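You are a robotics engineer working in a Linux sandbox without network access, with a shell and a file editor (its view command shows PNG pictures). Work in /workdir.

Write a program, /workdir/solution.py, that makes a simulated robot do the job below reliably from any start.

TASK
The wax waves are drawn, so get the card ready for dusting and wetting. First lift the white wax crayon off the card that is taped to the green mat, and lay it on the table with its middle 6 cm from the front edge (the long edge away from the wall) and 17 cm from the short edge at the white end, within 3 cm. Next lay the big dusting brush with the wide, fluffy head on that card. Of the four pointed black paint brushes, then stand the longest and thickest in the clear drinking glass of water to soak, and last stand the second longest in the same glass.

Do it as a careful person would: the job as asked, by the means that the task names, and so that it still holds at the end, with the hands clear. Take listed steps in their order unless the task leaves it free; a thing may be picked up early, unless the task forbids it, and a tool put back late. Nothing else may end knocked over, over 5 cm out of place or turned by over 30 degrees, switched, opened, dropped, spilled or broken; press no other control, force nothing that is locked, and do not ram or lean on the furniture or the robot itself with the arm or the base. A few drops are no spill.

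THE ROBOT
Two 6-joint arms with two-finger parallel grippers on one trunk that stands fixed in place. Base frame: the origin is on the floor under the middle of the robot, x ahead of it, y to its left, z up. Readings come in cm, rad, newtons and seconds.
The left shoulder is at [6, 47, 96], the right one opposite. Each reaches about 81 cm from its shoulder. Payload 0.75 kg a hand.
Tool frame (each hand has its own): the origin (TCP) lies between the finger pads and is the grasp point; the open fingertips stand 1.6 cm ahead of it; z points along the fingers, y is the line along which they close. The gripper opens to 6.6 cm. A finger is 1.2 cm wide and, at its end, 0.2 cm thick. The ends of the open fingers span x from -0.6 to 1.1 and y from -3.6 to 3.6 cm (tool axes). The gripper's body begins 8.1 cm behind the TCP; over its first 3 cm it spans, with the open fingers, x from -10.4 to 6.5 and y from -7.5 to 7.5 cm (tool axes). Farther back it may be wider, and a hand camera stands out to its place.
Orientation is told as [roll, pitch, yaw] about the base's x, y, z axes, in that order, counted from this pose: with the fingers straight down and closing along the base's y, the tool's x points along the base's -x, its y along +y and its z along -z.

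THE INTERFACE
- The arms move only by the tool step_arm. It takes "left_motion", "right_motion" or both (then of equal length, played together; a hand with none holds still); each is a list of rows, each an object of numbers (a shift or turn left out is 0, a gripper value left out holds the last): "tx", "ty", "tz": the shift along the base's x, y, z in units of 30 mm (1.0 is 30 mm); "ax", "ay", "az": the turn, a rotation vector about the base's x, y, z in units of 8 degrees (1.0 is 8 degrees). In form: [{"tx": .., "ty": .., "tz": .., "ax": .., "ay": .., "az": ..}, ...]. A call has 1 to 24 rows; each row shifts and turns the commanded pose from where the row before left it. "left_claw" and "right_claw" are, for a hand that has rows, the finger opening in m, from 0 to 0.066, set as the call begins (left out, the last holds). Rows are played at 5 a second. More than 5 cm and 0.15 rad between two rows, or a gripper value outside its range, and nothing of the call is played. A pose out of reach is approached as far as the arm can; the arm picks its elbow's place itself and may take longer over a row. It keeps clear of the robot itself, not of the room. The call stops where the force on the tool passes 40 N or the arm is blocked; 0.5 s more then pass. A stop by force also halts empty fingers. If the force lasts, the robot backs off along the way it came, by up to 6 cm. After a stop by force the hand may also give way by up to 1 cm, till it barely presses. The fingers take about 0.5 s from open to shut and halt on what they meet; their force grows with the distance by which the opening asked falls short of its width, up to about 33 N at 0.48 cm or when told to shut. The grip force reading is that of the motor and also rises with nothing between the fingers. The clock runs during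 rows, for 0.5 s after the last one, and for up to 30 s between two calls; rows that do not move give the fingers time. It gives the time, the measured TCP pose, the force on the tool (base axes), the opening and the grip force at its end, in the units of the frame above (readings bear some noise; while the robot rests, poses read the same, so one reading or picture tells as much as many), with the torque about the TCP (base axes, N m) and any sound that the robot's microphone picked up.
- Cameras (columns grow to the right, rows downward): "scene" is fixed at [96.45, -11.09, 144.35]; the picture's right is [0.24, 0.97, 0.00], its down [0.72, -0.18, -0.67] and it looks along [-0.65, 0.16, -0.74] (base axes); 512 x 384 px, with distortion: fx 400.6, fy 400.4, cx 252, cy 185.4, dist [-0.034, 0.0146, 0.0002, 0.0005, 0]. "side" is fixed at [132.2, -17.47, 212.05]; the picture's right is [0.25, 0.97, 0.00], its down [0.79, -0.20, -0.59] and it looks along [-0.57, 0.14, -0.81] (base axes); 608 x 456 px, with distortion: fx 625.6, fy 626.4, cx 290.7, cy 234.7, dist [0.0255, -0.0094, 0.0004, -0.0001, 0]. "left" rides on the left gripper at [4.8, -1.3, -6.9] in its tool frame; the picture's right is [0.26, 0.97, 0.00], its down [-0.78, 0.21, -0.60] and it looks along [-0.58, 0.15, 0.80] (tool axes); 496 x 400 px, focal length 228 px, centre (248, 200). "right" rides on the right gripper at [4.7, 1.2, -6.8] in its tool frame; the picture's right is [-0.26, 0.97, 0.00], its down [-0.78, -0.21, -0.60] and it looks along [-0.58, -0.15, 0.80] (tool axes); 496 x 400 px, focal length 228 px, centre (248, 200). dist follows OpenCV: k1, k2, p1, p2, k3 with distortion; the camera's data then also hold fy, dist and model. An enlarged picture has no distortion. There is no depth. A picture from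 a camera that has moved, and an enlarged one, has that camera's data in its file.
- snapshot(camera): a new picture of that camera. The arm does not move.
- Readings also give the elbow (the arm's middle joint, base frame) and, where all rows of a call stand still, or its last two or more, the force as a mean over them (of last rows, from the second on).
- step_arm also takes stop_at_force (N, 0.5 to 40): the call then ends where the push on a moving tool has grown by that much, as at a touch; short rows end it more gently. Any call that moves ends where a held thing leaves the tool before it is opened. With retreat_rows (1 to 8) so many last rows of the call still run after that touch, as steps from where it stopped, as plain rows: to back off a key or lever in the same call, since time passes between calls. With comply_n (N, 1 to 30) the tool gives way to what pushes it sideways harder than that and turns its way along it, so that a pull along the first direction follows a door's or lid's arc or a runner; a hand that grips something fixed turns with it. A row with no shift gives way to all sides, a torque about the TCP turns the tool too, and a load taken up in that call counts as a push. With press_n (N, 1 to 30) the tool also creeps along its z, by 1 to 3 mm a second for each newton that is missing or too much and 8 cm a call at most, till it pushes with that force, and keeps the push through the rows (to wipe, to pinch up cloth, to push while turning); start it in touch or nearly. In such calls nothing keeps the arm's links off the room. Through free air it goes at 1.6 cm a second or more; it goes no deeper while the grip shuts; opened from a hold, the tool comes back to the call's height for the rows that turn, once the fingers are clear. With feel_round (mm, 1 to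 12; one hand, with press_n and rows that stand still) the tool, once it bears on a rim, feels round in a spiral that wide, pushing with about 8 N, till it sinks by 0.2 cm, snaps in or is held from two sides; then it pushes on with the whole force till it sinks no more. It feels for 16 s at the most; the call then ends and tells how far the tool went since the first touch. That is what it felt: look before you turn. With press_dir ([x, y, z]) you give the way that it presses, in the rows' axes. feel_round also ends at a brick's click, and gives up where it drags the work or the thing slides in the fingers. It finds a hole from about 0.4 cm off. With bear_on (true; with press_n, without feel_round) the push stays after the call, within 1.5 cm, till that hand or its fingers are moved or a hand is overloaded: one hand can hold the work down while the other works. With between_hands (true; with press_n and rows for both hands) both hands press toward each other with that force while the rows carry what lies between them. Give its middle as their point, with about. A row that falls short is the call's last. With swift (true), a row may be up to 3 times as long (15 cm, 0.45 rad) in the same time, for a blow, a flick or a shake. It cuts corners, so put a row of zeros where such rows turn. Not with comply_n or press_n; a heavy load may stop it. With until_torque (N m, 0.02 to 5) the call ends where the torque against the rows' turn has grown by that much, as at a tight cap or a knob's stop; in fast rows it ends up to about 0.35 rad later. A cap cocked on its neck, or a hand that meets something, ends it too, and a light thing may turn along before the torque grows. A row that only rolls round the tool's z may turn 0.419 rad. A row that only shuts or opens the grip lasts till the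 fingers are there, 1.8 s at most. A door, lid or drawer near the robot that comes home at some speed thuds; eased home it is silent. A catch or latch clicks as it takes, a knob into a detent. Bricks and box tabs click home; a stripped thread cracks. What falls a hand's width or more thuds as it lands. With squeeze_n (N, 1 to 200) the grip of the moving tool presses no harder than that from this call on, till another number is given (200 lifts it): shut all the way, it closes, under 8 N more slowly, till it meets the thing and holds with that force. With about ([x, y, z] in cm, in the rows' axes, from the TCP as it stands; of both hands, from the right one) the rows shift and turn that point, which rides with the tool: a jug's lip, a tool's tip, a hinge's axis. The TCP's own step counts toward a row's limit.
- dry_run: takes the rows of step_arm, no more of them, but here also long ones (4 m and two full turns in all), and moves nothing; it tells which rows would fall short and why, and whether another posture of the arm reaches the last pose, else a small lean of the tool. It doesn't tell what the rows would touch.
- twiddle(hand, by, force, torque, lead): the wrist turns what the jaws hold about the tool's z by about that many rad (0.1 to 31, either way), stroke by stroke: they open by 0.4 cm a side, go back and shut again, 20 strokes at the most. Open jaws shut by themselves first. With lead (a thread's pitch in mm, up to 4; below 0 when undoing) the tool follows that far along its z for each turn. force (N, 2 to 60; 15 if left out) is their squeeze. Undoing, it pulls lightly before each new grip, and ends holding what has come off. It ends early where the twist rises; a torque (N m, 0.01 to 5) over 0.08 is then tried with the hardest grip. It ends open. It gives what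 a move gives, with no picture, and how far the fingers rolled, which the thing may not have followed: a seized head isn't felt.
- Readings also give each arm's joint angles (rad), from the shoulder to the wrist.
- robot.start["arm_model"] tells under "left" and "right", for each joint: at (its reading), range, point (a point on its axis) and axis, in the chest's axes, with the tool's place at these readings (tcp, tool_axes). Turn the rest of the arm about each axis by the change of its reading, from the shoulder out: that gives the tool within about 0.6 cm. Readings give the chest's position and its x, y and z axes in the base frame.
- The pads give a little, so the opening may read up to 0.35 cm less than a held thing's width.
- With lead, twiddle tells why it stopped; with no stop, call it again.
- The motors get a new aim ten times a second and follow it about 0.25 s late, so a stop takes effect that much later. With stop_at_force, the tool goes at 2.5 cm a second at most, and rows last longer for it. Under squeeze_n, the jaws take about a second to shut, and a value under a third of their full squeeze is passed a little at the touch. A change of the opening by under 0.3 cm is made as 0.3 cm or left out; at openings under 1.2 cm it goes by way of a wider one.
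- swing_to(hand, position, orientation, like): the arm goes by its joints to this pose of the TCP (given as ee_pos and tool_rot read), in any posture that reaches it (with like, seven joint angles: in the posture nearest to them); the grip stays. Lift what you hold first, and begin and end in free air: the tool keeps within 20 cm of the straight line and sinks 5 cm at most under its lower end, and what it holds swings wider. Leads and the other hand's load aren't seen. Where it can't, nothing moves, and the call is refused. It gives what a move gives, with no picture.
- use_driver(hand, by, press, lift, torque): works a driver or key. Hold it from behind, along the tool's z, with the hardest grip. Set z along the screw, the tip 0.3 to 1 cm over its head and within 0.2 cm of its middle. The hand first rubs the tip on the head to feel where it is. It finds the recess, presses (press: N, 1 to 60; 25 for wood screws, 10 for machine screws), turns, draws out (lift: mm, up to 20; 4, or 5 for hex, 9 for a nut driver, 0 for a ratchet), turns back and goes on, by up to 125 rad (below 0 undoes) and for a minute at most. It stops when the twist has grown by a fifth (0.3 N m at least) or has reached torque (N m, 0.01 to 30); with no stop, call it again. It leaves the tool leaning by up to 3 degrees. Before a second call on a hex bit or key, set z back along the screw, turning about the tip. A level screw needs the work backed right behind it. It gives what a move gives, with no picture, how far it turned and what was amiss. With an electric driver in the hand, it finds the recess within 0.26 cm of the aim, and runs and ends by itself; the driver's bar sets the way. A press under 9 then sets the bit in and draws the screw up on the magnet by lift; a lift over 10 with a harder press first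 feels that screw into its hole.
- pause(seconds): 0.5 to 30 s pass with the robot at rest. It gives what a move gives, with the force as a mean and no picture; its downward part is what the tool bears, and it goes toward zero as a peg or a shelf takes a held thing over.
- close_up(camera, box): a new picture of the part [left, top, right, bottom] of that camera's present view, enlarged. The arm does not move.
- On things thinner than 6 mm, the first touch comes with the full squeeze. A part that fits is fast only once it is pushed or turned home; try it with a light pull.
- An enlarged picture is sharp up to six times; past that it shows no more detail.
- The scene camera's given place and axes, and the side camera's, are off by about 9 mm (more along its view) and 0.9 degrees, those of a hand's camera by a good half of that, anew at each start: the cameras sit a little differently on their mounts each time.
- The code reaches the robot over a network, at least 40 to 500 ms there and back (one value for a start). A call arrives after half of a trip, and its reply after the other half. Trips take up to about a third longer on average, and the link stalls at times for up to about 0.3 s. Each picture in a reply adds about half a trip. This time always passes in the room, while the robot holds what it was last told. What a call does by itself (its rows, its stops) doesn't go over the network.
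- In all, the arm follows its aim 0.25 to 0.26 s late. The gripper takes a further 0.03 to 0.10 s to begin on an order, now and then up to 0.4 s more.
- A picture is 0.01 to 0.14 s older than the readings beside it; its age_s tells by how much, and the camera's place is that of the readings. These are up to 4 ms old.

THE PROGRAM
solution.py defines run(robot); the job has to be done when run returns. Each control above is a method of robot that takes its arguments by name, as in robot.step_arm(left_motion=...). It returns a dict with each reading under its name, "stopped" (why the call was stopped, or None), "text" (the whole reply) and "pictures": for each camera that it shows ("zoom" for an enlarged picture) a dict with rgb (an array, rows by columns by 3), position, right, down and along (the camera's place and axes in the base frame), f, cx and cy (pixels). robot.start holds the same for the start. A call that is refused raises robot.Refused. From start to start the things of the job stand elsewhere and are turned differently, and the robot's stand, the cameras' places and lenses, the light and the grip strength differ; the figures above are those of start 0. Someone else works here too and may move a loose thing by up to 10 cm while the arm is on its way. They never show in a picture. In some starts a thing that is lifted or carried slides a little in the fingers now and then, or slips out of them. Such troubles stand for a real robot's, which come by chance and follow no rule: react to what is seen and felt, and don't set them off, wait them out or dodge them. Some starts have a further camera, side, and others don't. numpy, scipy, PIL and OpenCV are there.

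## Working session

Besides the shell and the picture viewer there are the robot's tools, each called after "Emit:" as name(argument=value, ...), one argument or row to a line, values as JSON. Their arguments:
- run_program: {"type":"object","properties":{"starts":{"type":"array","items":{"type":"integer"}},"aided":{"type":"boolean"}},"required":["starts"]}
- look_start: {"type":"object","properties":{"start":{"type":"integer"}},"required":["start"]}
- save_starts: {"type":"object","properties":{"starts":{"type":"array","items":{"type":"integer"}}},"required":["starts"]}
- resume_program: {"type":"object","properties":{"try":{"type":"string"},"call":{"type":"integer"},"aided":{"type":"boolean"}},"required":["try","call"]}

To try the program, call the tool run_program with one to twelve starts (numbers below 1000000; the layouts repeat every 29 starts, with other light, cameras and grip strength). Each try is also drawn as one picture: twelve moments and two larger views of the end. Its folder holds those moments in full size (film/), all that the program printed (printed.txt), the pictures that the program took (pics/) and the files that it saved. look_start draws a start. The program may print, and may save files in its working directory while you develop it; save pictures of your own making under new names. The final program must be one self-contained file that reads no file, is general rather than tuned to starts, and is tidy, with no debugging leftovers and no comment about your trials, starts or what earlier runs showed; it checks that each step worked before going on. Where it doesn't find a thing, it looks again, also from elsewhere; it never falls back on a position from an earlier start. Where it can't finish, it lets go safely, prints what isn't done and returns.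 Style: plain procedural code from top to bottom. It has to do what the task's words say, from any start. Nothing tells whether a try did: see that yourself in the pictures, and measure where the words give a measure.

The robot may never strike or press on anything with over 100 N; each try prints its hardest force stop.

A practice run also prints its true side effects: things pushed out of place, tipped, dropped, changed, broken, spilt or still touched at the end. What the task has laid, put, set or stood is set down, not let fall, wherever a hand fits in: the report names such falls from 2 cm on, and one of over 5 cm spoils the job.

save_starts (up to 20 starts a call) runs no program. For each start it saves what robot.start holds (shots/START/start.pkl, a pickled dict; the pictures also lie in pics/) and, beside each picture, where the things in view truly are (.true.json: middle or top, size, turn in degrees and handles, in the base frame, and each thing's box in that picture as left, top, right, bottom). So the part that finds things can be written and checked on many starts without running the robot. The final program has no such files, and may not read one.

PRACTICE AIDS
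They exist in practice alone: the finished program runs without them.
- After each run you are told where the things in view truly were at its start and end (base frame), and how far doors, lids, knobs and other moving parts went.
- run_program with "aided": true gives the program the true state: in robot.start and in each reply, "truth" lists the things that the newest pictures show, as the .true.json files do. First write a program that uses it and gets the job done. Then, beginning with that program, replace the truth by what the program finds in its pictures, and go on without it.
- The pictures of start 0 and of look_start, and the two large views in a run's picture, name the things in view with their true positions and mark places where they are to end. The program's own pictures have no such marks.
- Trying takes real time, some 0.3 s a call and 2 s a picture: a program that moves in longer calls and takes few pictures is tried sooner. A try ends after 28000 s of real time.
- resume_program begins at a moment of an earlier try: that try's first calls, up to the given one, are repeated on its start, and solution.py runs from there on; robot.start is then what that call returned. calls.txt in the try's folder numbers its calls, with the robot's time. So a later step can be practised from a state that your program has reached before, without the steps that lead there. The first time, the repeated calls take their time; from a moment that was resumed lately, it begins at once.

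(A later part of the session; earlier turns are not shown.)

```bash
cd /workdir && ls && ls src dev runs && wc -l src/*.py && cat dev/build.sh && cat src/10_head.py src/20_arm.py
```

```text
dev
pics
runs
shots
solution.py
src
start0
dev:
_all.py
base0.py
boxfit.py
build.sh
cache
crayons.py
dataset.py
edit.py
errmodel.py
fake.py
load.py
logs.py
m1.png
m2.png
montage.py
n.sh
o1.txt
o2.txt
o3.txt
o31.txt
picview.py
recorder.py
show.py
sum.py
t1.py
t10.py
t11.py
t12.py
t13.py
t14.py
t15.py
t16.py
t17.py
t18.py
t19.py
t20.py
t21.py
t22.py
t23.py
t24.py
t25.py
t26.py
t27.py
t28.py
t29.py
t3.py
t30.py
t31.py
t32.py
t33.py
t34.py
t35.py
t36.py
t37.py
t38.py
t39.py
t4.py
t40.py
t5.py
t6.py
t7.py
t8.py
t9.py
t_finger.py
t_finger2.py
t_site.py
tr2.pkl
tr2.png
tr3.pkl
tr3.png
tr31.pkl
tr31.png
tr32.pkl
tr32.png
track.py
truth.py

runs:
003_start0
004_start2
004_start3
004_start31
004_start32
005_start7
006_start22
007_start2
007_start9
008_start1
008_start2
009_start22
010_start22
011_start0
011_start2
012_start0
012_start1
012_start3
012_start4
013_start1
014_start0
015_start10
015_start5
015_start6
015_start7
015_start8
015_start9
016_start10
016_start6
016_start8
016_start9
017_start11
017_start12
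017_start13
017_start14
018_start15
018_start16
018_start17
018_start18
019_start19
019_start20
019_start21
019_start23

src:
10_head.py
20_arm.py
30_cam.py
40_things.py
50_plan.py
60_look.py
70_job.py
  177 src/10_head.py
  169 src/20_arm.py
  275 src/30_cam.py
  354 src/40_things.py
  285 src/50_plan.py
  123 src/60_look.py
  179 src/70_job.py
 1562 total
#!/bin/bash
cd /workdir
if [ "$1" = final ]; then cat src/*.py > solution.py; else cat src/*.py dev/recorder.py $1 > solution.py; fi
python -c "import ast;ast.parse(open('solution.py').read())" && wc -l solution.py
"""Clear the card, lay the dusting brush on it and stand the two longest paint brushes in the glass.

The program first calibrates its cameras and arms on the edges of the mat and the table. It then
finds the things by matching their known shapes in the pictures, plans each grasp and delivery
with clearance checks, and looks again before every touch and after every step.
Lengths are in cm, angles in rad, and poses are 4 x 4 matrices in the base frame.
"""
from itertools import product
from types import SimpleNamespace

import cv2
import numpy as np
from scipy.linalg import block_diag
from scipy.ndimage import gaussian_filter1d, map_coordinates
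from scipy.spatial.distance import cdist
from scipy.spatial.transform import Rotation

HANDS = ("left", "right")
CAMERAS = ("scene",) + HANDS
UP = np.array([0.0, 0.0, 1.0])

# The job.
CRAYON, DUSTER, GLASS = "white crayon", "dusting brush", "glass"
THICK, MEDIUM, THIN = "longest paint brush", "second longest paint brush", "third longest paint brush"
THINGS = (GLASS, DUSTER, THICK, MEDIUM, CRAYON)
STEPS = {CRAYON: "lay the white crayon near the table's front edge", DUSTER: "lay the dusting brush on the card",
         THICK: "stand the longest paint brush in the glass", MEDIUM: "stand the second longest paint brush in the glass"}
ATTEMPTS = 14
CRAYON_GOAL = (17.0, 6.0)  # from the short edge, from the front edge
CRAYON_TOLERANCE = 3.0

# Sizes of the furniture and the things.
USUAL_TABLE_HEIGHT = 75.0
WHITE_END = (48.0, 70.0)  # along the front edge, toward the wall
MAT_SIZE, MAT_THICKNESS = (14.9, 19.8), 0.2
CARD_SIZE = (10.8, 14.0)
GLASS_HEIGHT, GLASS_FLOOR, GLASS_RIM, WATER_RADIUS, WATER_LEVEL = 9.1, 1.2, 3.88, 3.7, 4.0
STAND_FRONT, STAND_TOP = 17.0, 83.3
FREE_SIDEWAYS, FURNITURE_TOP = 51.0, 104.0  # beyond and below these the hands could meet other furniture

# How a stretch of a rod should look: the picture's channel (black, orange, jet black), and the weights of
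# that channel on the rod, of the channel beside the rod, and of a constant.
BLACK, ORANGE, JET = (0, 2, -1, -1), (1, 2, -1, -1), (2, 2, -1, -1)
BARE, BEYOND, ANY = (0, -1, 1, 0), (0, -3, 3, 0), (0, 0, 0, 0)
# The crayon and the brushes are rods. From butt to tip: distance, radius, and the look from there on.
PROFILES = {
    CRAYON: [(0, 0.4, ANY), (9.6, 0.4, ANY)],
    DUSTER: [(-1.2, 0.28, BARE), (0, 0.28, JET), (3, 0.6, JET), (7, 0.88, JET), (9, 0.97, JET), (12.2, 0.8, BARE),
             (15.8, 0.65, ORANGE), (18.9, 1.55, ORANGE), (19.4, 1.4, ANY), (19.8, 0.9, ANY)],
    THICK: [(-2, 0.2, BEYOND), (0, 0.2, BLACK), (5, 0.42, BLACK), (10.5, 0.57, BLACK), (14.55, 0.55, BARE),
            (19.15, 0.38, ORANGE), (20.5, 0.53, ORANGE), (21.7, 0.3, ANY), (22.5, 0.05, ANY)],
    MEDIUM: [(-2, 0.15, BEYOND), (0, 0.15, BLACK), (5, 0.3, BLACK), (10, 0.44, BLACK), (13.3, 0.37, BARE),
             (17.5, 0.27, ORANGE), (18.4, 0.33, ORANGE), (19.1, 0.22, ANY), (20, 0.05, ANY)],
    THIN: [(-2, 0.12, BEYOND), (0, 0.12, BLACK), (9, 0.3, BLACK), (12.3, 0.26, BARE), (16.2, 0.2, ORANGE),
           (17.4, 0.16, ANY), (18.2, 0.05, ANY)]}
CRAYON_PRINT = ([0.95, 1.25, 1.6, 1.9, 2.9, 3.2], [0.3, 0, 0, 1, 1, 0])  # distance from the label's middle, ink
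RESTING = {CRAYON: (0.42, 0), DUSTER: (1.0, 0.05), THICK: (0.55, 0), MEDIUM: (0.42, 0.01), THIN: (0.3, 0)}  # height, slope

# The gripper, in tool axes.
OPEN = 6.6
FINGER_TIP = np.array([0.38, 0.0, 1.6])
FINGER_BALLS = np.array([  # x, y outward from the pad, z, radius
    [0.0, 0.1, 1.48, 0.12], [0.76, 0.1, 1.48, 0.12], [-0.2, 0.4, 0.5, 0.33], [1.0, 0.4, 0.5, 0.33],
    [-0.5, 0.7, -0.7, 0.52], [1.0, 0.7, -0.7, 0.52], [-0.9, 1.15, -2.2, 0.85], [1.1, 1.15, -2.2, 0.85],
    [-1.3, 1.6, -4.0, 1.2], [1.6, 1.6, -4.0, 1.2], [-1.5, 1.7, -6.0, 1.25], [1.7, 1.7, -6.0, 1.25]])
RAIL_BALLS = np.array([[x, y, z, 1.0] for x in (-1.3, 1.3) for y in np.linspace(-6.8, 6.8, 9) for z in (-8.6, -10.2)])
BODY_BALLS = np.array([[0, 0, -11, 3.4], [0, 0, -15, 3.2], [0, 0, -20, 3.6], [-5.5, 0, -11, 2.0], [-8.8, 0, -11.4, 3.3],
                       [3.2, 0, -8.8, 1.5], [5.2, -1.3, -8.1, 1.4], [5.2, 1.3, -8.1, 1.4]])
FINGER_OUTLINE = np.array([[1.668, 1.833, -2.4], [0.855, 0.119, 1.6], [0.85, -0.036, 1.6], [-0.117, -0.045, 1.6], [-1.522, 0.333, -2.4]])

FRICTION = np.array([0.0025, 0.016, 0.006, 0.0025, 0.003, 0.003])  # how far each joint trails its command

# How the things are handled.
GRIP_PLACES = {CRAYON: [0, -1, 1], DUSTER: [-0.5, -2, 0.8, -3.5], THICK: [-2.5, -4, -1, -5.5, -7], MEDIUM: [-2, -3.5, -0.5, -5, -6.5]}
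HOVER, PRESS, SQUEEZE = 6.5, 0.3, 22.0
GRIP_PLAY, RELEASE_PLAY = 1.5, 1.0  # how much wider than the thing the fingers are opened
LYING_SPREAD, STANDING_SPREAD = [1.0, 0.3, 0, 0, 0, 0.04], [0.3, 0.2, 0.2, 0, 0.02, 0.02]
HOLD_FIT = 0.2
DOUBTFUL_FIT, GOOD_FIT, SURE_FIT = 0.32, 0.42, 0.55

# Where the calibration keeps its numbers: the table's pose and the mat's place and turn on it,
# then for each camera the error of its mount, and for each arm its joint offsets and sag.
SITE, MAT = np.arange(7), np.arange(4, 7)
ERRORS = {"scene": np.arange(7, 13), "left": np.arange(13, 29), "right": np.arange(29, 45)}
ARM_SPREAD = [0.35, 0.35, 0.7] + [0.007] * 3 + [0.01, 0.03, 0.03, 0.025, 0.04, 0.035] + [0.012, 0.02, 0.03, 0.015]
CALIBRATION_SPREAD = np.array([3, 3, 2, 0.06, 1, 1, 0.03] + [0.9] * 3 + [0.015] * 3 + ARM_SPREAD * 2)


class Trouble(Exception):
    """A step can't go on as planned."""


# ---------------------------------------------------------------- geometry

def unit(vectors):
    return vectors / np.maximum(np.linalg.norm(vectors, axis=-1, keepdims=True), 1e-9)


def dot(a, b):
    return (a * b).sum(-1)


def heading(angle):
    return np.stack([np.cos(angle), np.sin(angle), np.zeros_like(angle)], -1)


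def yaw_of(pose):
    return np.arctan2(pose[..., 1, 0], pose[..., 0, 0])


def turn(vectors):
    vectors = np.asarray(vectors, float)
    return Rotation.from_rotvec(vectors.reshape(-1, 3)).as_matrix().reshape(vectors.shape + (3,))


def turn_about(axis, angle):
    return turn(np.multiply.outer(angle, np.eye(3)[axis]))


def turn_between(start, end):
    return Rotation.from_matrix(end[..., :3, :3] @ np.swapaxes(start[..., :3, :3], -1, -2)).as_rotvec()


def frame(axes, origin):
    pose = np.zeros(np.broadcast_shapes(np.shape(axes)[:-2], np.shape(origin)[:-1]) + (4, 4))
    pose[..., :3, :3], pose[..., :3, 3], pose[..., 3, 3] = axes, origin, 1
    return pose


def nudge(change):
    return frame(turn(change[..., 3:]), change[..., :3])


def shifted(pose, shift):
    return frame(pose[..., :3, :3], pose[..., :3, 3] + shift)


def carry(pose, points):
    """Points given in the pose's own axes, in the base frame."""
    return np.asarray(points) @ np.swapaxes(pose[..., :3, :3], -1, -2) + pose[..., None, :3, 3]


def seen_from(pose, points):
    """Points given in the base frame, in the pose's own axes."""
    return (points - pose[..., None, :3, 3]) @ pose[..., :3, :3]


def grid(*axes):
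    """All combinations of the given values, one column for each axis."""
    return np.stack([values.ravel() for values in np.meshgrid(*axes, indexing="ij")], -1).astype(float)


def blocked_share(eyes, points, balls, margin=0.7, depth=0.0):
    """The share of the points that are in line with a ball (x, y, z, radius) before them or up to this depth behind."""
    rays = points - eyes[..., None, :]
    offsets = balls[..., :3] - eyes[..., None, :]
    along = offsets @ np.swapaxes(unit(rays), -1, -2)
    near = dot(offsets, offsets)[..., None] - along ** 2 < (balls[..., 3:] + margin) ** 2
    return (near & (along > 0) & (along < np.linalg.norm(rays, axis=-1)[..., None, :] + depth)).any(-2).mean(-1)


def slopes(function, values, step=1e-4):
    """A vector function's Jacobian."""
    value = function(values)
    return np.stack([(function(values + step * change) - value) / step for change in np.eye(len(values))], -1)


def climb(score, spread, count=300):
    """The values near zero that score best, by a random search that narrows from the given spread."""
    random = np.random.default_rng(0)
    trials = np.zeros((1, len(spread)))
    for scale in (1, 0.5, 0.3, 0.15, 0.08, 0.04):
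        trials = np.concatenate([trials, trials[random.integers(len(trials), size=count)] + scale * random.normal(size=(count, len(spread)))])
        trials = trials[np.argsort(-score(trials * spread))[:count // 40]]
    return trials[0] * spread


# ---------------------------------------------------------------- the arms

def describe_arm(start, hand):
    """Link lengths, joint ranges and camera mount. The left arm's angles are mirrored to match the right's."""
    model = start["arm_model"][hand]
    joints = [0, 1, 3, 4, 5, 6]
    points = np.array(model["point"])[joints] + start["chest position"]
    shoulder, elbow, wrist = points[1], points[2], points[4]
    signs = np.array([-1, 1, 1, -1, 1, -1] if hand == "left" else [1] * 6)
    ranges = np.sort(np.array(model["range"])[joints] * signs[:, None])
    crank = np.arccos(unit(elbow - shoulder)[2]) - model["at"][1]
    ranges[2, 0] = crank
    return SimpleNamespace(
        joints=joints, signs=signs, ranges=ranges, shoulder=shoulder, crank=crank,
        upper=np.linalg.norm(elbow - shoulder), fore=np.linalg.norm(wrist - elbow),
        hand=np.linalg.norm(np.add(model["tcp"], start["chest position"]) - wrist),
        mount=np.linalg.inv(read_pose(start, hand)) @ given_pose(start["pictures"][hand]))


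def read_pose(reading, hand):
    axes = Rotation.from_euler("xyz", reading[hand + "_tool_rot"]).as_matrix() @ np.diag([-1.0, 1.0, -1.0])
    return frame(axes, reading[hand + "_ee_pos"])


def read_angles(world, hand):
    arm = world.arms[hand]
    return np.array(world.reading[hand + "_joint angles"])[arm.joints] * arm.signs


def arm_chain(arm, angles):
    """The elbow, the wrist and the tool's pose at these joint angles."""
    swing = turn_about(2, angles[..., 0])
    elbow = arm.shoulder + arm.upper * (swing @ turn_about(1, angles[..., 1] + arm.crank))[..., 2]
    forearm = swing @ turn_about(1, angles[..., 1] + angles[..., 2])
    wrist = elbow + arm.fore * forearm[..., 2]
    axes = forearm @ turn_about(2, angles[..., 3]) @ turn_about(1, angles[..., 4]) @ turn_about(2, angles[..., 5])
    return elbow, wrist, frame(axes, wrist + arm.hand * axes[..., 2])


def arm_angles(arm, pose):
    """Joint angles, elbow up, for a tool pose. Out of reach, the arm comes out stretched."""
    reach = pose[..., :3, 3] - arm.hand * pose[..., :3, 2] - arm.shoulder
    distance = np.linalg.norm(reach, axis=-1)
    bend = np.arccos(np.clip((distance ** 2 - arm.upper ** 2 - arm.fore ** 2) / (2 * arm.upper * arm.fore), -1, 1))
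    lift = np.arccos(reach[..., 2] / distance) - np.arctan2(arm.fore * np.sin(bend), arm.upper + arm.fore * np.cos(bend))
    swing = np.arctan2(reach[..., 1], reach[..., 0])
    rest = np.swapaxes(turn_about(2, swing) @ turn_about(1, lift + bend), -1, -2) @ pose[..., :3, :3]
    return np.stack([swing, lift - arm.crank, bend + arm.crank, np.arctan2(rest[..., 1, 2], rest[..., 0, 2]),
                     np.arccos(np.clip(rest[..., 2, 2], -1, 1)), np.arctan2(rest[..., 2, 1], -rest[..., 2, 0])], -1)


def joint_room(arm, angles):
    """How far the joints stay from their stops, from a stretched elbow and from a straight wrist."""
    room = np.minimum(angles - arm.ranges[:, 0], arm.ranges[:, 1] - angles).min(-1)
    return np.minimum(room, angles[..., 4] - 0.1)


def joint_errors(arm, errors, angles):
    """True minus read joint angles: fixed offsets and sag that grows with the hand's lever."""
    elbow, wrist, pose = arm_chain(arm, angles)
    weight = pose[..., :3, 3] - 11 * pose[..., :3, 2]
    outward, forearm = heading(angles[..., 0]), unit(wrist - elbow)
    moment = np.cross(UP, weight - wrist)
    levers = np.stack([dot(weight - arm.shoulder, outward), dot(weight - elbow, outward), dot(moment, forearm),
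                       dot(moment, unit(np.cross(forearm, pose[..., :3, 2])))], -1)
    sag = np.zeros_like(angles)
    sag[..., 1:5] = errors[12:] * levers / 50
    return errors[6:12] + sag


def arm_correction(arm, errors, angles):
    """The motion that takes poses as they are read to where they truly are."""
    true = arm_chain(arm, angles + joint_errors(arm, errors, angles))[2]
    return true @ np.linalg.inv(arm_chain(arm, angles)[2])


def errors_of(world, name):
    return world.calibration[ERRORS[name]]


def tool_pose(world, hand):
    correction = arm_correction(world.arms[hand], errors_of(world, hand), read_angles(world, hand))
    return correction @ read_pose(world.reading, hand)


def opening(world, hand):
    return world.reading[hand + "_gripper_width"]


def finger_balls(width, side):
    return (FINGER_BALLS + [0, width / 2, 0, 0]) * [1, side, 1, 1]


def arm_parts(arm, pose, width):
    """The gripper and the arm as groups of balls (x, y, z, radius), the finger tips first."""
    elbow, wrist, _ = arm_chain(arm, arm_angles(arm, pose))
    parts = [(carry(pose, balls[:, :3]), balls[:, 3])
             for balls in (finger_balls(width, 1), finger_balls(width, -1), RAIL_BALLS, BODY_BALLS[:3], BODY_BALLS[3:5], BODY_BALLS[5:])]
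    for start, end in ((wrist, elbow), (elbow, arm.shoulder)):
        parts.append((start[..., None, :] + np.linspace(0, 0.8, 6)[:, None] * (end - start)[..., None, :], np.full(6, 4.0)))
    return [np.concatenate([centres, np.broadcast_to(radii[:, None], centres.shape[:-1] + (1,))], -1) for centres, radii in parts]


# ---------------------------------------------------------------- moving

def straight_path(arm, start, end, count):
    """Joint angles along a straight line of the tool."""
    share = np.linspace(0, 1, count)[:, None]
    axes = turn(share * turn_between(start, end)) @ start[:3, :3]
    return arm_angles(arm, frame(axes, start[:3, 3] + share * (end - start)[:3, 3]))


def rows_between(poses):
    moves = np.c_[np.diff(poses[:, :3, 3], axis=0) / 3, turn_between(poses[:-1], poses[1:]) / np.radians(8)]
    return [dict(zip(("tx", "ty", "tz", "ax", "ay", "az"), map(float, move))) for move in moves]


def play(world, hand, rows, **options):
    """Play rows and tell why they were stopped, if they were. A stop makes the measured pose the commanded one."""
    world.reading = world.robot.step_arm(**{hand + "_motion": rows}, **options)
    if world.reading["stopped"]:
        world.leads[hand], world.aims[hand] = np.zeros(6), tool_pose(world, hand)
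    return world.reading["stopped"]


def follow(world, hand, path, pace):
    """Play a path of true joint angles, at about `pace` cm a row, with each joint's command ahead by its friction."""
    arm, leads = world.arms[hand], [world.leads[hand]]
    for step in np.diff(path, axis=0):
        leads.append(np.clip(leads[-1] + 8 * step, -FRICTION, FRICTION))
    world.leads[hand], world.aims[hand] = leads[-1], arm_chain(arm, path[-1])[2]
    path = path - joint_errors(arm, errors_of(world, hand), path) + leads
    poses = arm_chain(arm, path)[2]
    steps = np.maximum.reduce([np.linalg.norm(np.diff(poses[:, :3, 3], axis=0), axis=1) / pace,
                               np.linalg.norm(turn_between(poses[:-1], poses[1:]), axis=1) / 0.11,
                               np.abs(np.diff(path, axis=0)).max(1) / 0.15])
    progress = np.r_[0, np.cumsum(steps + 1e-6)]
    marks = np.cumsum(np.r_[0, 0.5, np.ones(int(progress[-1])), 0.5])
    path = np.stack([np.interp(marks / marks[-1] * progress[-1], progress, angles) for angles in path.T], -1)
    rows = rows_between(arm_chain(arm, path)[2]) + [{}]
    for first in range(0, len(rows), 24):
        stopped = play(world, hand, rows[first:first + 24])
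        if stopped:
            raise Trouble("the %s hand was stopped (%s)" % (hand, stopped))


def slide(world, hand, targets, pressing=False):
    """Move straight from pose to pose. Each leg starts from the measured pose, and so makes up for what the one
    before fell short; but a hand that presses on something starts from the pose that it was aiming at."""
    for leg, target in enumerate(targets):
        start = world.aims[hand] if pressing and leg == 0 else tool_pose(world, hand)
        follow(world, hand, straight_path(world.arms[hand], start, target, 30), 1.2)
        NOTE(world, "leg", hand, "off", (tool_pose(world, hand) - target)[:3, 3], "turn", np.degrees(turn_between(target, tool_pose(world, hand))), quiet=np.abs((tool_pose(world, hand) - target)[:3, 3]).max() < 1.0)


def ease(world, hand):
    """Take the lead off the joints' commands, so that the resting hand presses less."""
    angles, lead = read_angles(world, hand), world.leads[hand]
    world.leads[hand] = np.zeros(6)
    play(world, hand, rows_between(arm_chain(world.arms[hand], np.array([angles + lead, angles]))[2]))


def set_opening(world, hand, width, rows=3, **options):
    for _ in range(3):
        if not play(world, hand, [{}] * rows, **{hand + "_claw": width / 100}, **options):
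            return
    raise Trouble("the %s fingers are blocked" % hand)
```

```bash
cd /workdir && cat src/30_cam.py
```

```text
# ---------------------------------------------------------------- pictures

def given_pose(picture):
    return frame(np.array([picture["right"], picture["down"], picture["along"]]).T, picture["position"])


def camera_pose(world, view, errors):
    pose = view.given @ nudge(errors[:6])
    return pose if view.camera == "scene" else arm_correction(world.arms[view.camera], errors, view.angles) @ pose


def to_pixels(view, local):
    return view.centre + view.focal * local[..., :2] / np.maximum(local[..., 2:], 1e-3)


def project(view, points):
    return to_pixels(view, (points - view.pose[:3, 3]) @ view.pose[:3, :3])


def pixel_index(view, pixels):
    """Rows and columns; points outside the picture fall on its border, which counts as hidden."""
    height, width = view.hidden.shape
    return np.clip(pixels[..., 1], 0, height - 1).astype(np.intp), np.clip(pixels[..., 0], 0, width - 1).astype(np.intp)


def is_visible(view, points):
    return ~view.hidden[pixel_index(view, project(view, points))]


def colours_at(view, points):
    """The picture's colours at these points, NaN where they are hidden."""
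    index = pixel_index(view, project(view, points))
    return np.where(view.hidden[index][..., None], np.nan, view.rgb[index])


def mask_robot(world, view):
    """Mark the pixels in which the robot's arms and fingers show."""
    hidden = np.ones(view.rgb.shape[:2], np.uint8)
    hidden[1:-1, 1:-1] = 0
    ring = heading(np.linspace(0, 2 * np.pi, 12, endpoint=False))
    for hand in HANDS:
        parts = arm_parts(world.arms[hand], tool_pose(world, hand), opening(world, hand))
        for balls in parts[:2] if hand == view.camera else parts:
            centres = seen_from(view.pose, balls[:, :3])
            across = unit(np.cross(centres, [0.0, 1.0, 0.0]))
            rims = ring[:, :1, None] * across + ring[:, 1:2, None] * unit(np.cross(centres, across))
            points = (centres + rims * (balls[:, 3:] + (0.15 if hand == view.camera else 0.4))).reshape(-1, 3)
            points = points[points[:, 2] > 0.3]
            if len(points):
                cv2.fillConvexPoly(hidden, cv2.convexHull(np.clip(to_pixels(view, points), -2e4, 2e4).astype(np.int32)), 1)
    view.hidden = hidden > 0


def place_view(world, view, wobble=np.zeros(6)):
    view.pose, view.wobble = camera_pose(world, view, errors_of(world, view.camera)) @ nudge(wobble), wobble
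    mask_robot(world, view)


def make_view(world, camera, picture):
    view = SimpleNamespace(camera=camera, rgb=picture["rgb"].astype(np.float32), given=given_pose(picture),
                           focal=picture["f"], centre=np.array([picture["cx"], picture["cy"]]),
                           angles=None if camera == "scene" else read_angles(world, camera))
    place_view(world, view)
    return view


def take_view(world, camera, points=None):
    """A new picture without distortion, enlarged round these points."""
    sample = world.robot.start["pictures"][camera]
    size = np.array(sample["rgb"].shape[1::-1])
    low, span = np.zeros(2), size
    if points is not None:
        pose = given_pose(sample) if camera == "scene" else tool_pose(world, camera) @ world.arms[camera].mount
        local = seen_from(pose @ nudge(errors_of(world, camera)[:6]), points)
        pixels = np.clip([sample["cx"], sample["cy"]] + sample["f"] * local[:, :2] / np.maximum(local[:, 2:], 1), 0, size)
        span = size * np.clip((np.ptp(pixels, axis=0) / size).max(), 0.25, 1)
        low = np.clip((pixels.min(0) + pixels.max(0) - span) / 2, 0, size - span)
    reply = world.robot.close_up(camera=camera, box=[int(value) for value in (*low, *(low + span))])
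    return make_view(world, camera, reply["pictures"]["zoom"])


# ---------------------------------------------------------------- the table and the calibration

def table_frame(site):
    """Origin at the white end's front corner, x along the front edge, y toward the wall."""
    return frame(turn_about(2, site[3]), site[:3])


def mat_frame(site):
    return table_frame(site) @ frame(turn_about(2, site[6]), [site[4], site[5], 0])


def mat_numbers(site, mat):
    """The mat's place and turn on the table."""
    pose = np.linalg.inv(table_frame(site)) @ mat
    return np.r_[pose[:2, 3], yaw_of(pose)]


def on_table(world, *places):
    return carry(table_frame(world.calibration), np.array(places, float))


def find_mat(view, height):
    """The green mat's pose, at the height near this one at which it has its true size, or None."""
    cells = grid(np.arange(10, 110, 0.2), np.arange(-60, 60, 0.2), [height])
    top = cv2.blur(np.nan_to_num(colours_at(view, cells)).reshape(500, 600, 3), (3, 3)) + 10
    green = (top[..., 1] > 1.3 * top[..., 0]) & (top[..., 1] > 0.95 * top[..., 2])
    for bridge in (3, 25):
        closed = cv2.morphologyEx(green.astype(np.uint8), cv2.MORPH_CLOSE, np.ones((bridge, bridge)))
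        for outline in cv2.findContours(closed, cv2.RETR_EXTERNAL, cv2.CHAIN_APPROX_SIMPLE)[0]:
            corners = cv2.boxPoints(cv2.minAreaRect(outline))[:, ::-1] * 0.2 + cells[0, :2]
            sides = sorted([corners[1] - corners[0], corners[2] - corners[1]], key=np.linalg.norm)
            scales = np.linalg.norm(sides, axis=1) / MAT_SIZE
            if np.all(np.abs(scales - 1) < 0.2) and abs(scales[0] - scales[1]) < 0.1:
                eye = view.pose[:3, 3]
                middle = eye + (np.r_[corners.mean(0), height] - eye) / scales.mean()
                return frame(turn_about(2, np.arctan2(sides[0][1], sides[0][0])), middle)
    return None


def find_site(view):
    """A first estimate of the mat and of the white end's edges round it, or None."""
    mat = find_mat(view, USUAL_TABLE_HEIGHT)
    if mat is None:
        return None
    ways = heading(np.radians(np.arange(360)))[:, None, None]
    distances = np.arange(6, 55, 0.25)
    points = mat[:3, 3] + distances[:, None, None] * ways + np.linspace(-20, 20, 31)[:, None] * np.cross(UP, ways)
    light = np.log(colours_at(view, points)[..., 2] + 10)
    light[np.all(np.abs(seen_from(mat, points)[..., :2]) < np.add(MAT_SIZE, 0.8) / 2, -1)] = np.nan
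    drops = light[:, :-3] - light[:, 3:]
    share = (drops > 0.2).sum(-1) / np.maximum(np.isfinite(drops).sum(-1), 12)
    first = np.argmax(share > 0.5, 1)[:, None] + np.arange(4)
    near = np.take_along_axis(share, np.minimum(first, share.shape[1] - 1), 1)
    strength = near.sum(1) * (share > 0.5).any(1)
    edge = distances[0] + 0.25 * (dot(first, near) / np.maximum(near.sum(1), 1e-9) + 1.5)
    dark, short, front = (np.arange(360) + np.array([[0], [180], [270]])) % 360
    fits = (np.abs(edge[dark] + edge[short] - WHITE_END[0]) < 4) & (-dot(mat[:3, 3], ways[front, 0, 0]) > edge[front])
    scores = fits * strength[dark] * strength[short] * strength[front]
    best = np.argmax(scores)
    if scores[best] == 0:
        return None
    corner = mat[:3, 3] + (edge[best] - WHITE_END[0]) * ways[best, 0, 0] + edge[front[best]] * ways[front[best], 0, 0]
    table = np.r_[corner, np.radians(best)]
    return np.r_[table, mat_numbers(table, mat)]


def edge_marks(start, end, spacing):
    """Pairs of close points along an edge that has its brighter side on the right."""
    start, end = np.array(start, float), np.array(end, float)
    shares = np.linspace(0.06, 0.94, spacing)[:, None, None] + np.array([[0], [1e-3]])
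    return start + shares * (end - start)


def site_marks(site, eye):
    """Marks on the mat's outline and on those table edges whose side face is turned away from the eye."""
    marks = []
    corners = np.array([[-1, -1, 0], [1, -1, 0], [1, 1, 0], [-1, 1, 0]]) * np.r_[MAT_SIZE, 0] / 2
    for start, end in zip(corners, np.roll(corners, -1, 0)):
        height = MAT_THICKNESS * (np.cross(end - start, eye[0] - start)[2] > 0)
        marks.append(carry(mat_frame(site), edge_marks(start + height * UP, end + height * UP, 24)))
    table = table_frame(site)
    marks.append(carry(table, edge_marks([WHITE_END[0], 34, 0], [WHITE_END[0], 0, 0], 36)))
    if eye[1][1] > 0:
        marks.append(carry(table, edge_marks([WHITE_END[0], 0, 0], [0, 0, 0], 50)))
    if eye[1][0] > 0:
        marks.append(carry(table, edge_marks([0, 0, 0], [0, 55, 0], 50)))
    return np.concatenate(marks)


def finger_marks(width):
    outline = FINGER_OUTLINE + [0, width / 2, 0]
    marks = np.concatenate([edge_marks(outline[k], outline[k + 1], count) for k, count in ((0, 10), (2, 4), (3, 10))])
    return np.concatenate([marks, marks[:, ::-1] * [1, -1, 1]])


def mark_pixels(view, marks):
    """Where marks given in the camera's axes show, and the direction toward their brighter side."""
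    pixels = to_pixels(view, marks)
    along = unit(pixels[..., 1, :] - pixels[..., 0, :])
    return pixels[..., 0, :], np.stack([-along[..., 1], along[..., 0]], -1)


def nearest_edges(light, pixels, normals, reach):
    """How far from each mark the strongest rise in brightness within reach lies, and whether it is a clear one."""
    steps = np.arange(-reach - 2, reach + 2.1, 0.5)
    line = pixels[:, None] + steps[:, None] * normals[:, None] - 0.5
    profile = map_coordinates(light, [line[..., 1], line[..., 0]], order=1, mode="nearest")
    rise = gaussian_filter1d(profile, 1.5, order=1)[:, 3:-3] / profile.max(1, keepdims=True)
    peak = rise[:, 1:-1].argmax(1)
    before, top, after = np.take_along_axis(rise, peak[:, None] + np.arange(3), 1).T
    offset = steps[peak + 4] + 0.25 * np.clip((before - after) / np.minimum(before - 2 * top + after, -1e-9), -2, 2)
    return offset, (top > 0.03) & (top >= np.maximum(before, after))


def search_edges(light, hidden_at, pixels, normals, jacobian, spread):
    """Among the changes that the spread allows, the one that lays the marks best on rises in brightness."""
    steps = np.arange(-90, 91)
    line = pixels[:, None] + steps[:, None] * normals[:, None]
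    profile = np.log(map_coordinates(light, [line[..., 1] - 0.5, line[..., 0] - 0.5], order=1, mode="nearest"))
    random, root = np.random.default_rng(0), np.linalg.cholesky(spread)
    trials = np.zeros((1, len(spread)))
    for scale, blur in ((1.2, 4), (0.5, 3), (0.3, 2.5), (0.15, 2), (0.08, 1.5)):
        rise = np.clip(gaussian_filter1d(profile, blur, order=1) * blur, 0, 0.22)
        rise = np.where(hidden_at(line), 0.08, rise)
        trials = np.concatenate([trials, trials[random.integers(len(trials), size=4000)] + scale * random.normal(size=(4000, len(spread)))])
        offsets = np.clip(np.rint(trials @ (jacobian @ root).T) + 90, 0, 180).astype(np.intp)
        trials = trials[np.argsort(0.02 * dot(trials, trials) - rise[np.arange(len(pixels)), offsets].sum(1))[:40]]
    return root @ trials[0]


def calibrate(world, view, hidden, used, marks_at, wobble):
    """Fit marks to the picture's edges and, if they fit well, update the calibration as a Kalman filter does.

    marks_at(values) gives the marks in the camera's axes for the used numbers of the calibration
    followed by this picture's own wobble. Returns that wobble, or None.
    """
    def hidden_at(pixels):
        return hidden[pixel_index(view, pixels)]

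    known = world.covariance[np.ix_(used, used)]
    prior, spread = np.r_[world.calibration[used], np.zeros(6)], block_diag(known, np.diag(wobble ** 2))
    certainty, light = np.linalg.inv(spread), cv2.GaussianBlur(view.rgb[..., 0] + view.rgb[..., 2] + 20, (0, 0), 0.8)
    values = prior
    for reach in (None, 6, 4, 3, 2):
        pixels, normals = mark_pixels(view, marks_at(values))
        shown = ~hidden_at(pixels)
        if shown.sum() < 40:
            return None
        pixels, normals = pixels[shown], normals[shown]
        jacobian = slopes(lambda trial: dot(to_pixels(view, marks_at(trial)[shown, 0]), normals), values)
        if reach is None:
            values = prior + search_edges(light, hidden_at, pixels, normals, jacobian, spread)
            continue
        offsets, clear = nearest_edges(light, pixels, normals, reach)
        change = np.zeros(len(values))
        for _ in range(4):
            weighted = jacobian.T * clear / (1 + ((offsets - jacobian @ change) / (0.3 * reach)) ** 2)
            posterior = np.linalg.inv(certainty + weighted @ jacobian)
            change = posterior @ (weighted @ offsets + certainty @ (prior - values))
        values = values + change
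    matched = clear & (np.abs(offsets - jacobian @ change) < 1.2)
    NOTE(world, '  calibrate', view.camera, int(matched.sum()), len(matched), (values - prior) @ certainty @ (values - prior), quiet=matched.mean() >= 0.8 and (values - prior) @ certainty @ (values - prior) < 25)
    if matched.mean() < 0.8 or (values - prior) @ certainty @ (values - prior) > 40:
        return None
    gain = world.covariance[:, used] @ np.linalg.inv(known)
    world.calibration = world.calibration + gain @ (values - prior)[:-6]
    world.covariance = world.covariance - gain @ (known - posterior[:-6, :-6]) @ gain.T
    return values[-6:]


def calibrate_on_fingers(world, view):
    """Learn how the hand camera sits on its mount from the outline of the fingers."""
    mount, marks = world.arms[view.camera].mount, finger_marks(opening(world, view.camera))
    wobble = calibrate(world, view, np.zeros_like(view.hidden), ERRORS[view.camera][:6],
                       lambda values: seen_from(mount @ nudge(values[:6]) @ nudge(values[6:]), marks),
                       np.array([0.05] * 3 + [0.001] * 3))
    place_view(world, view)
    return wobble is not None


def calibrate_on_site(world, view):
    """Learn where the camera and its arm truly are from the edges of the mat and the table."""
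    eye = [seen_from(pose(world.calibration), view.pose[None, :3, 3])[0] for pose in (mat_frame, table_frame)]

    def marks_at(values):
        return seen_from(camera_pose(world, view, values[len(SITE):-6]) @ nudge(values[-6:]), site_marks(values, eye))

    wobble = calibrate(world, view, view.hidden, np.r_[SITE, ERRORS[view.camera]], marks_at,
                       np.array([0.02] * 3 + [0.0003] * 3 if view.camera == "scene" else [0.15] * 3 + [0.003] * 3))
    if wobble is not None:
        place_view(world, view, wobble)
    return wobble is not None
```

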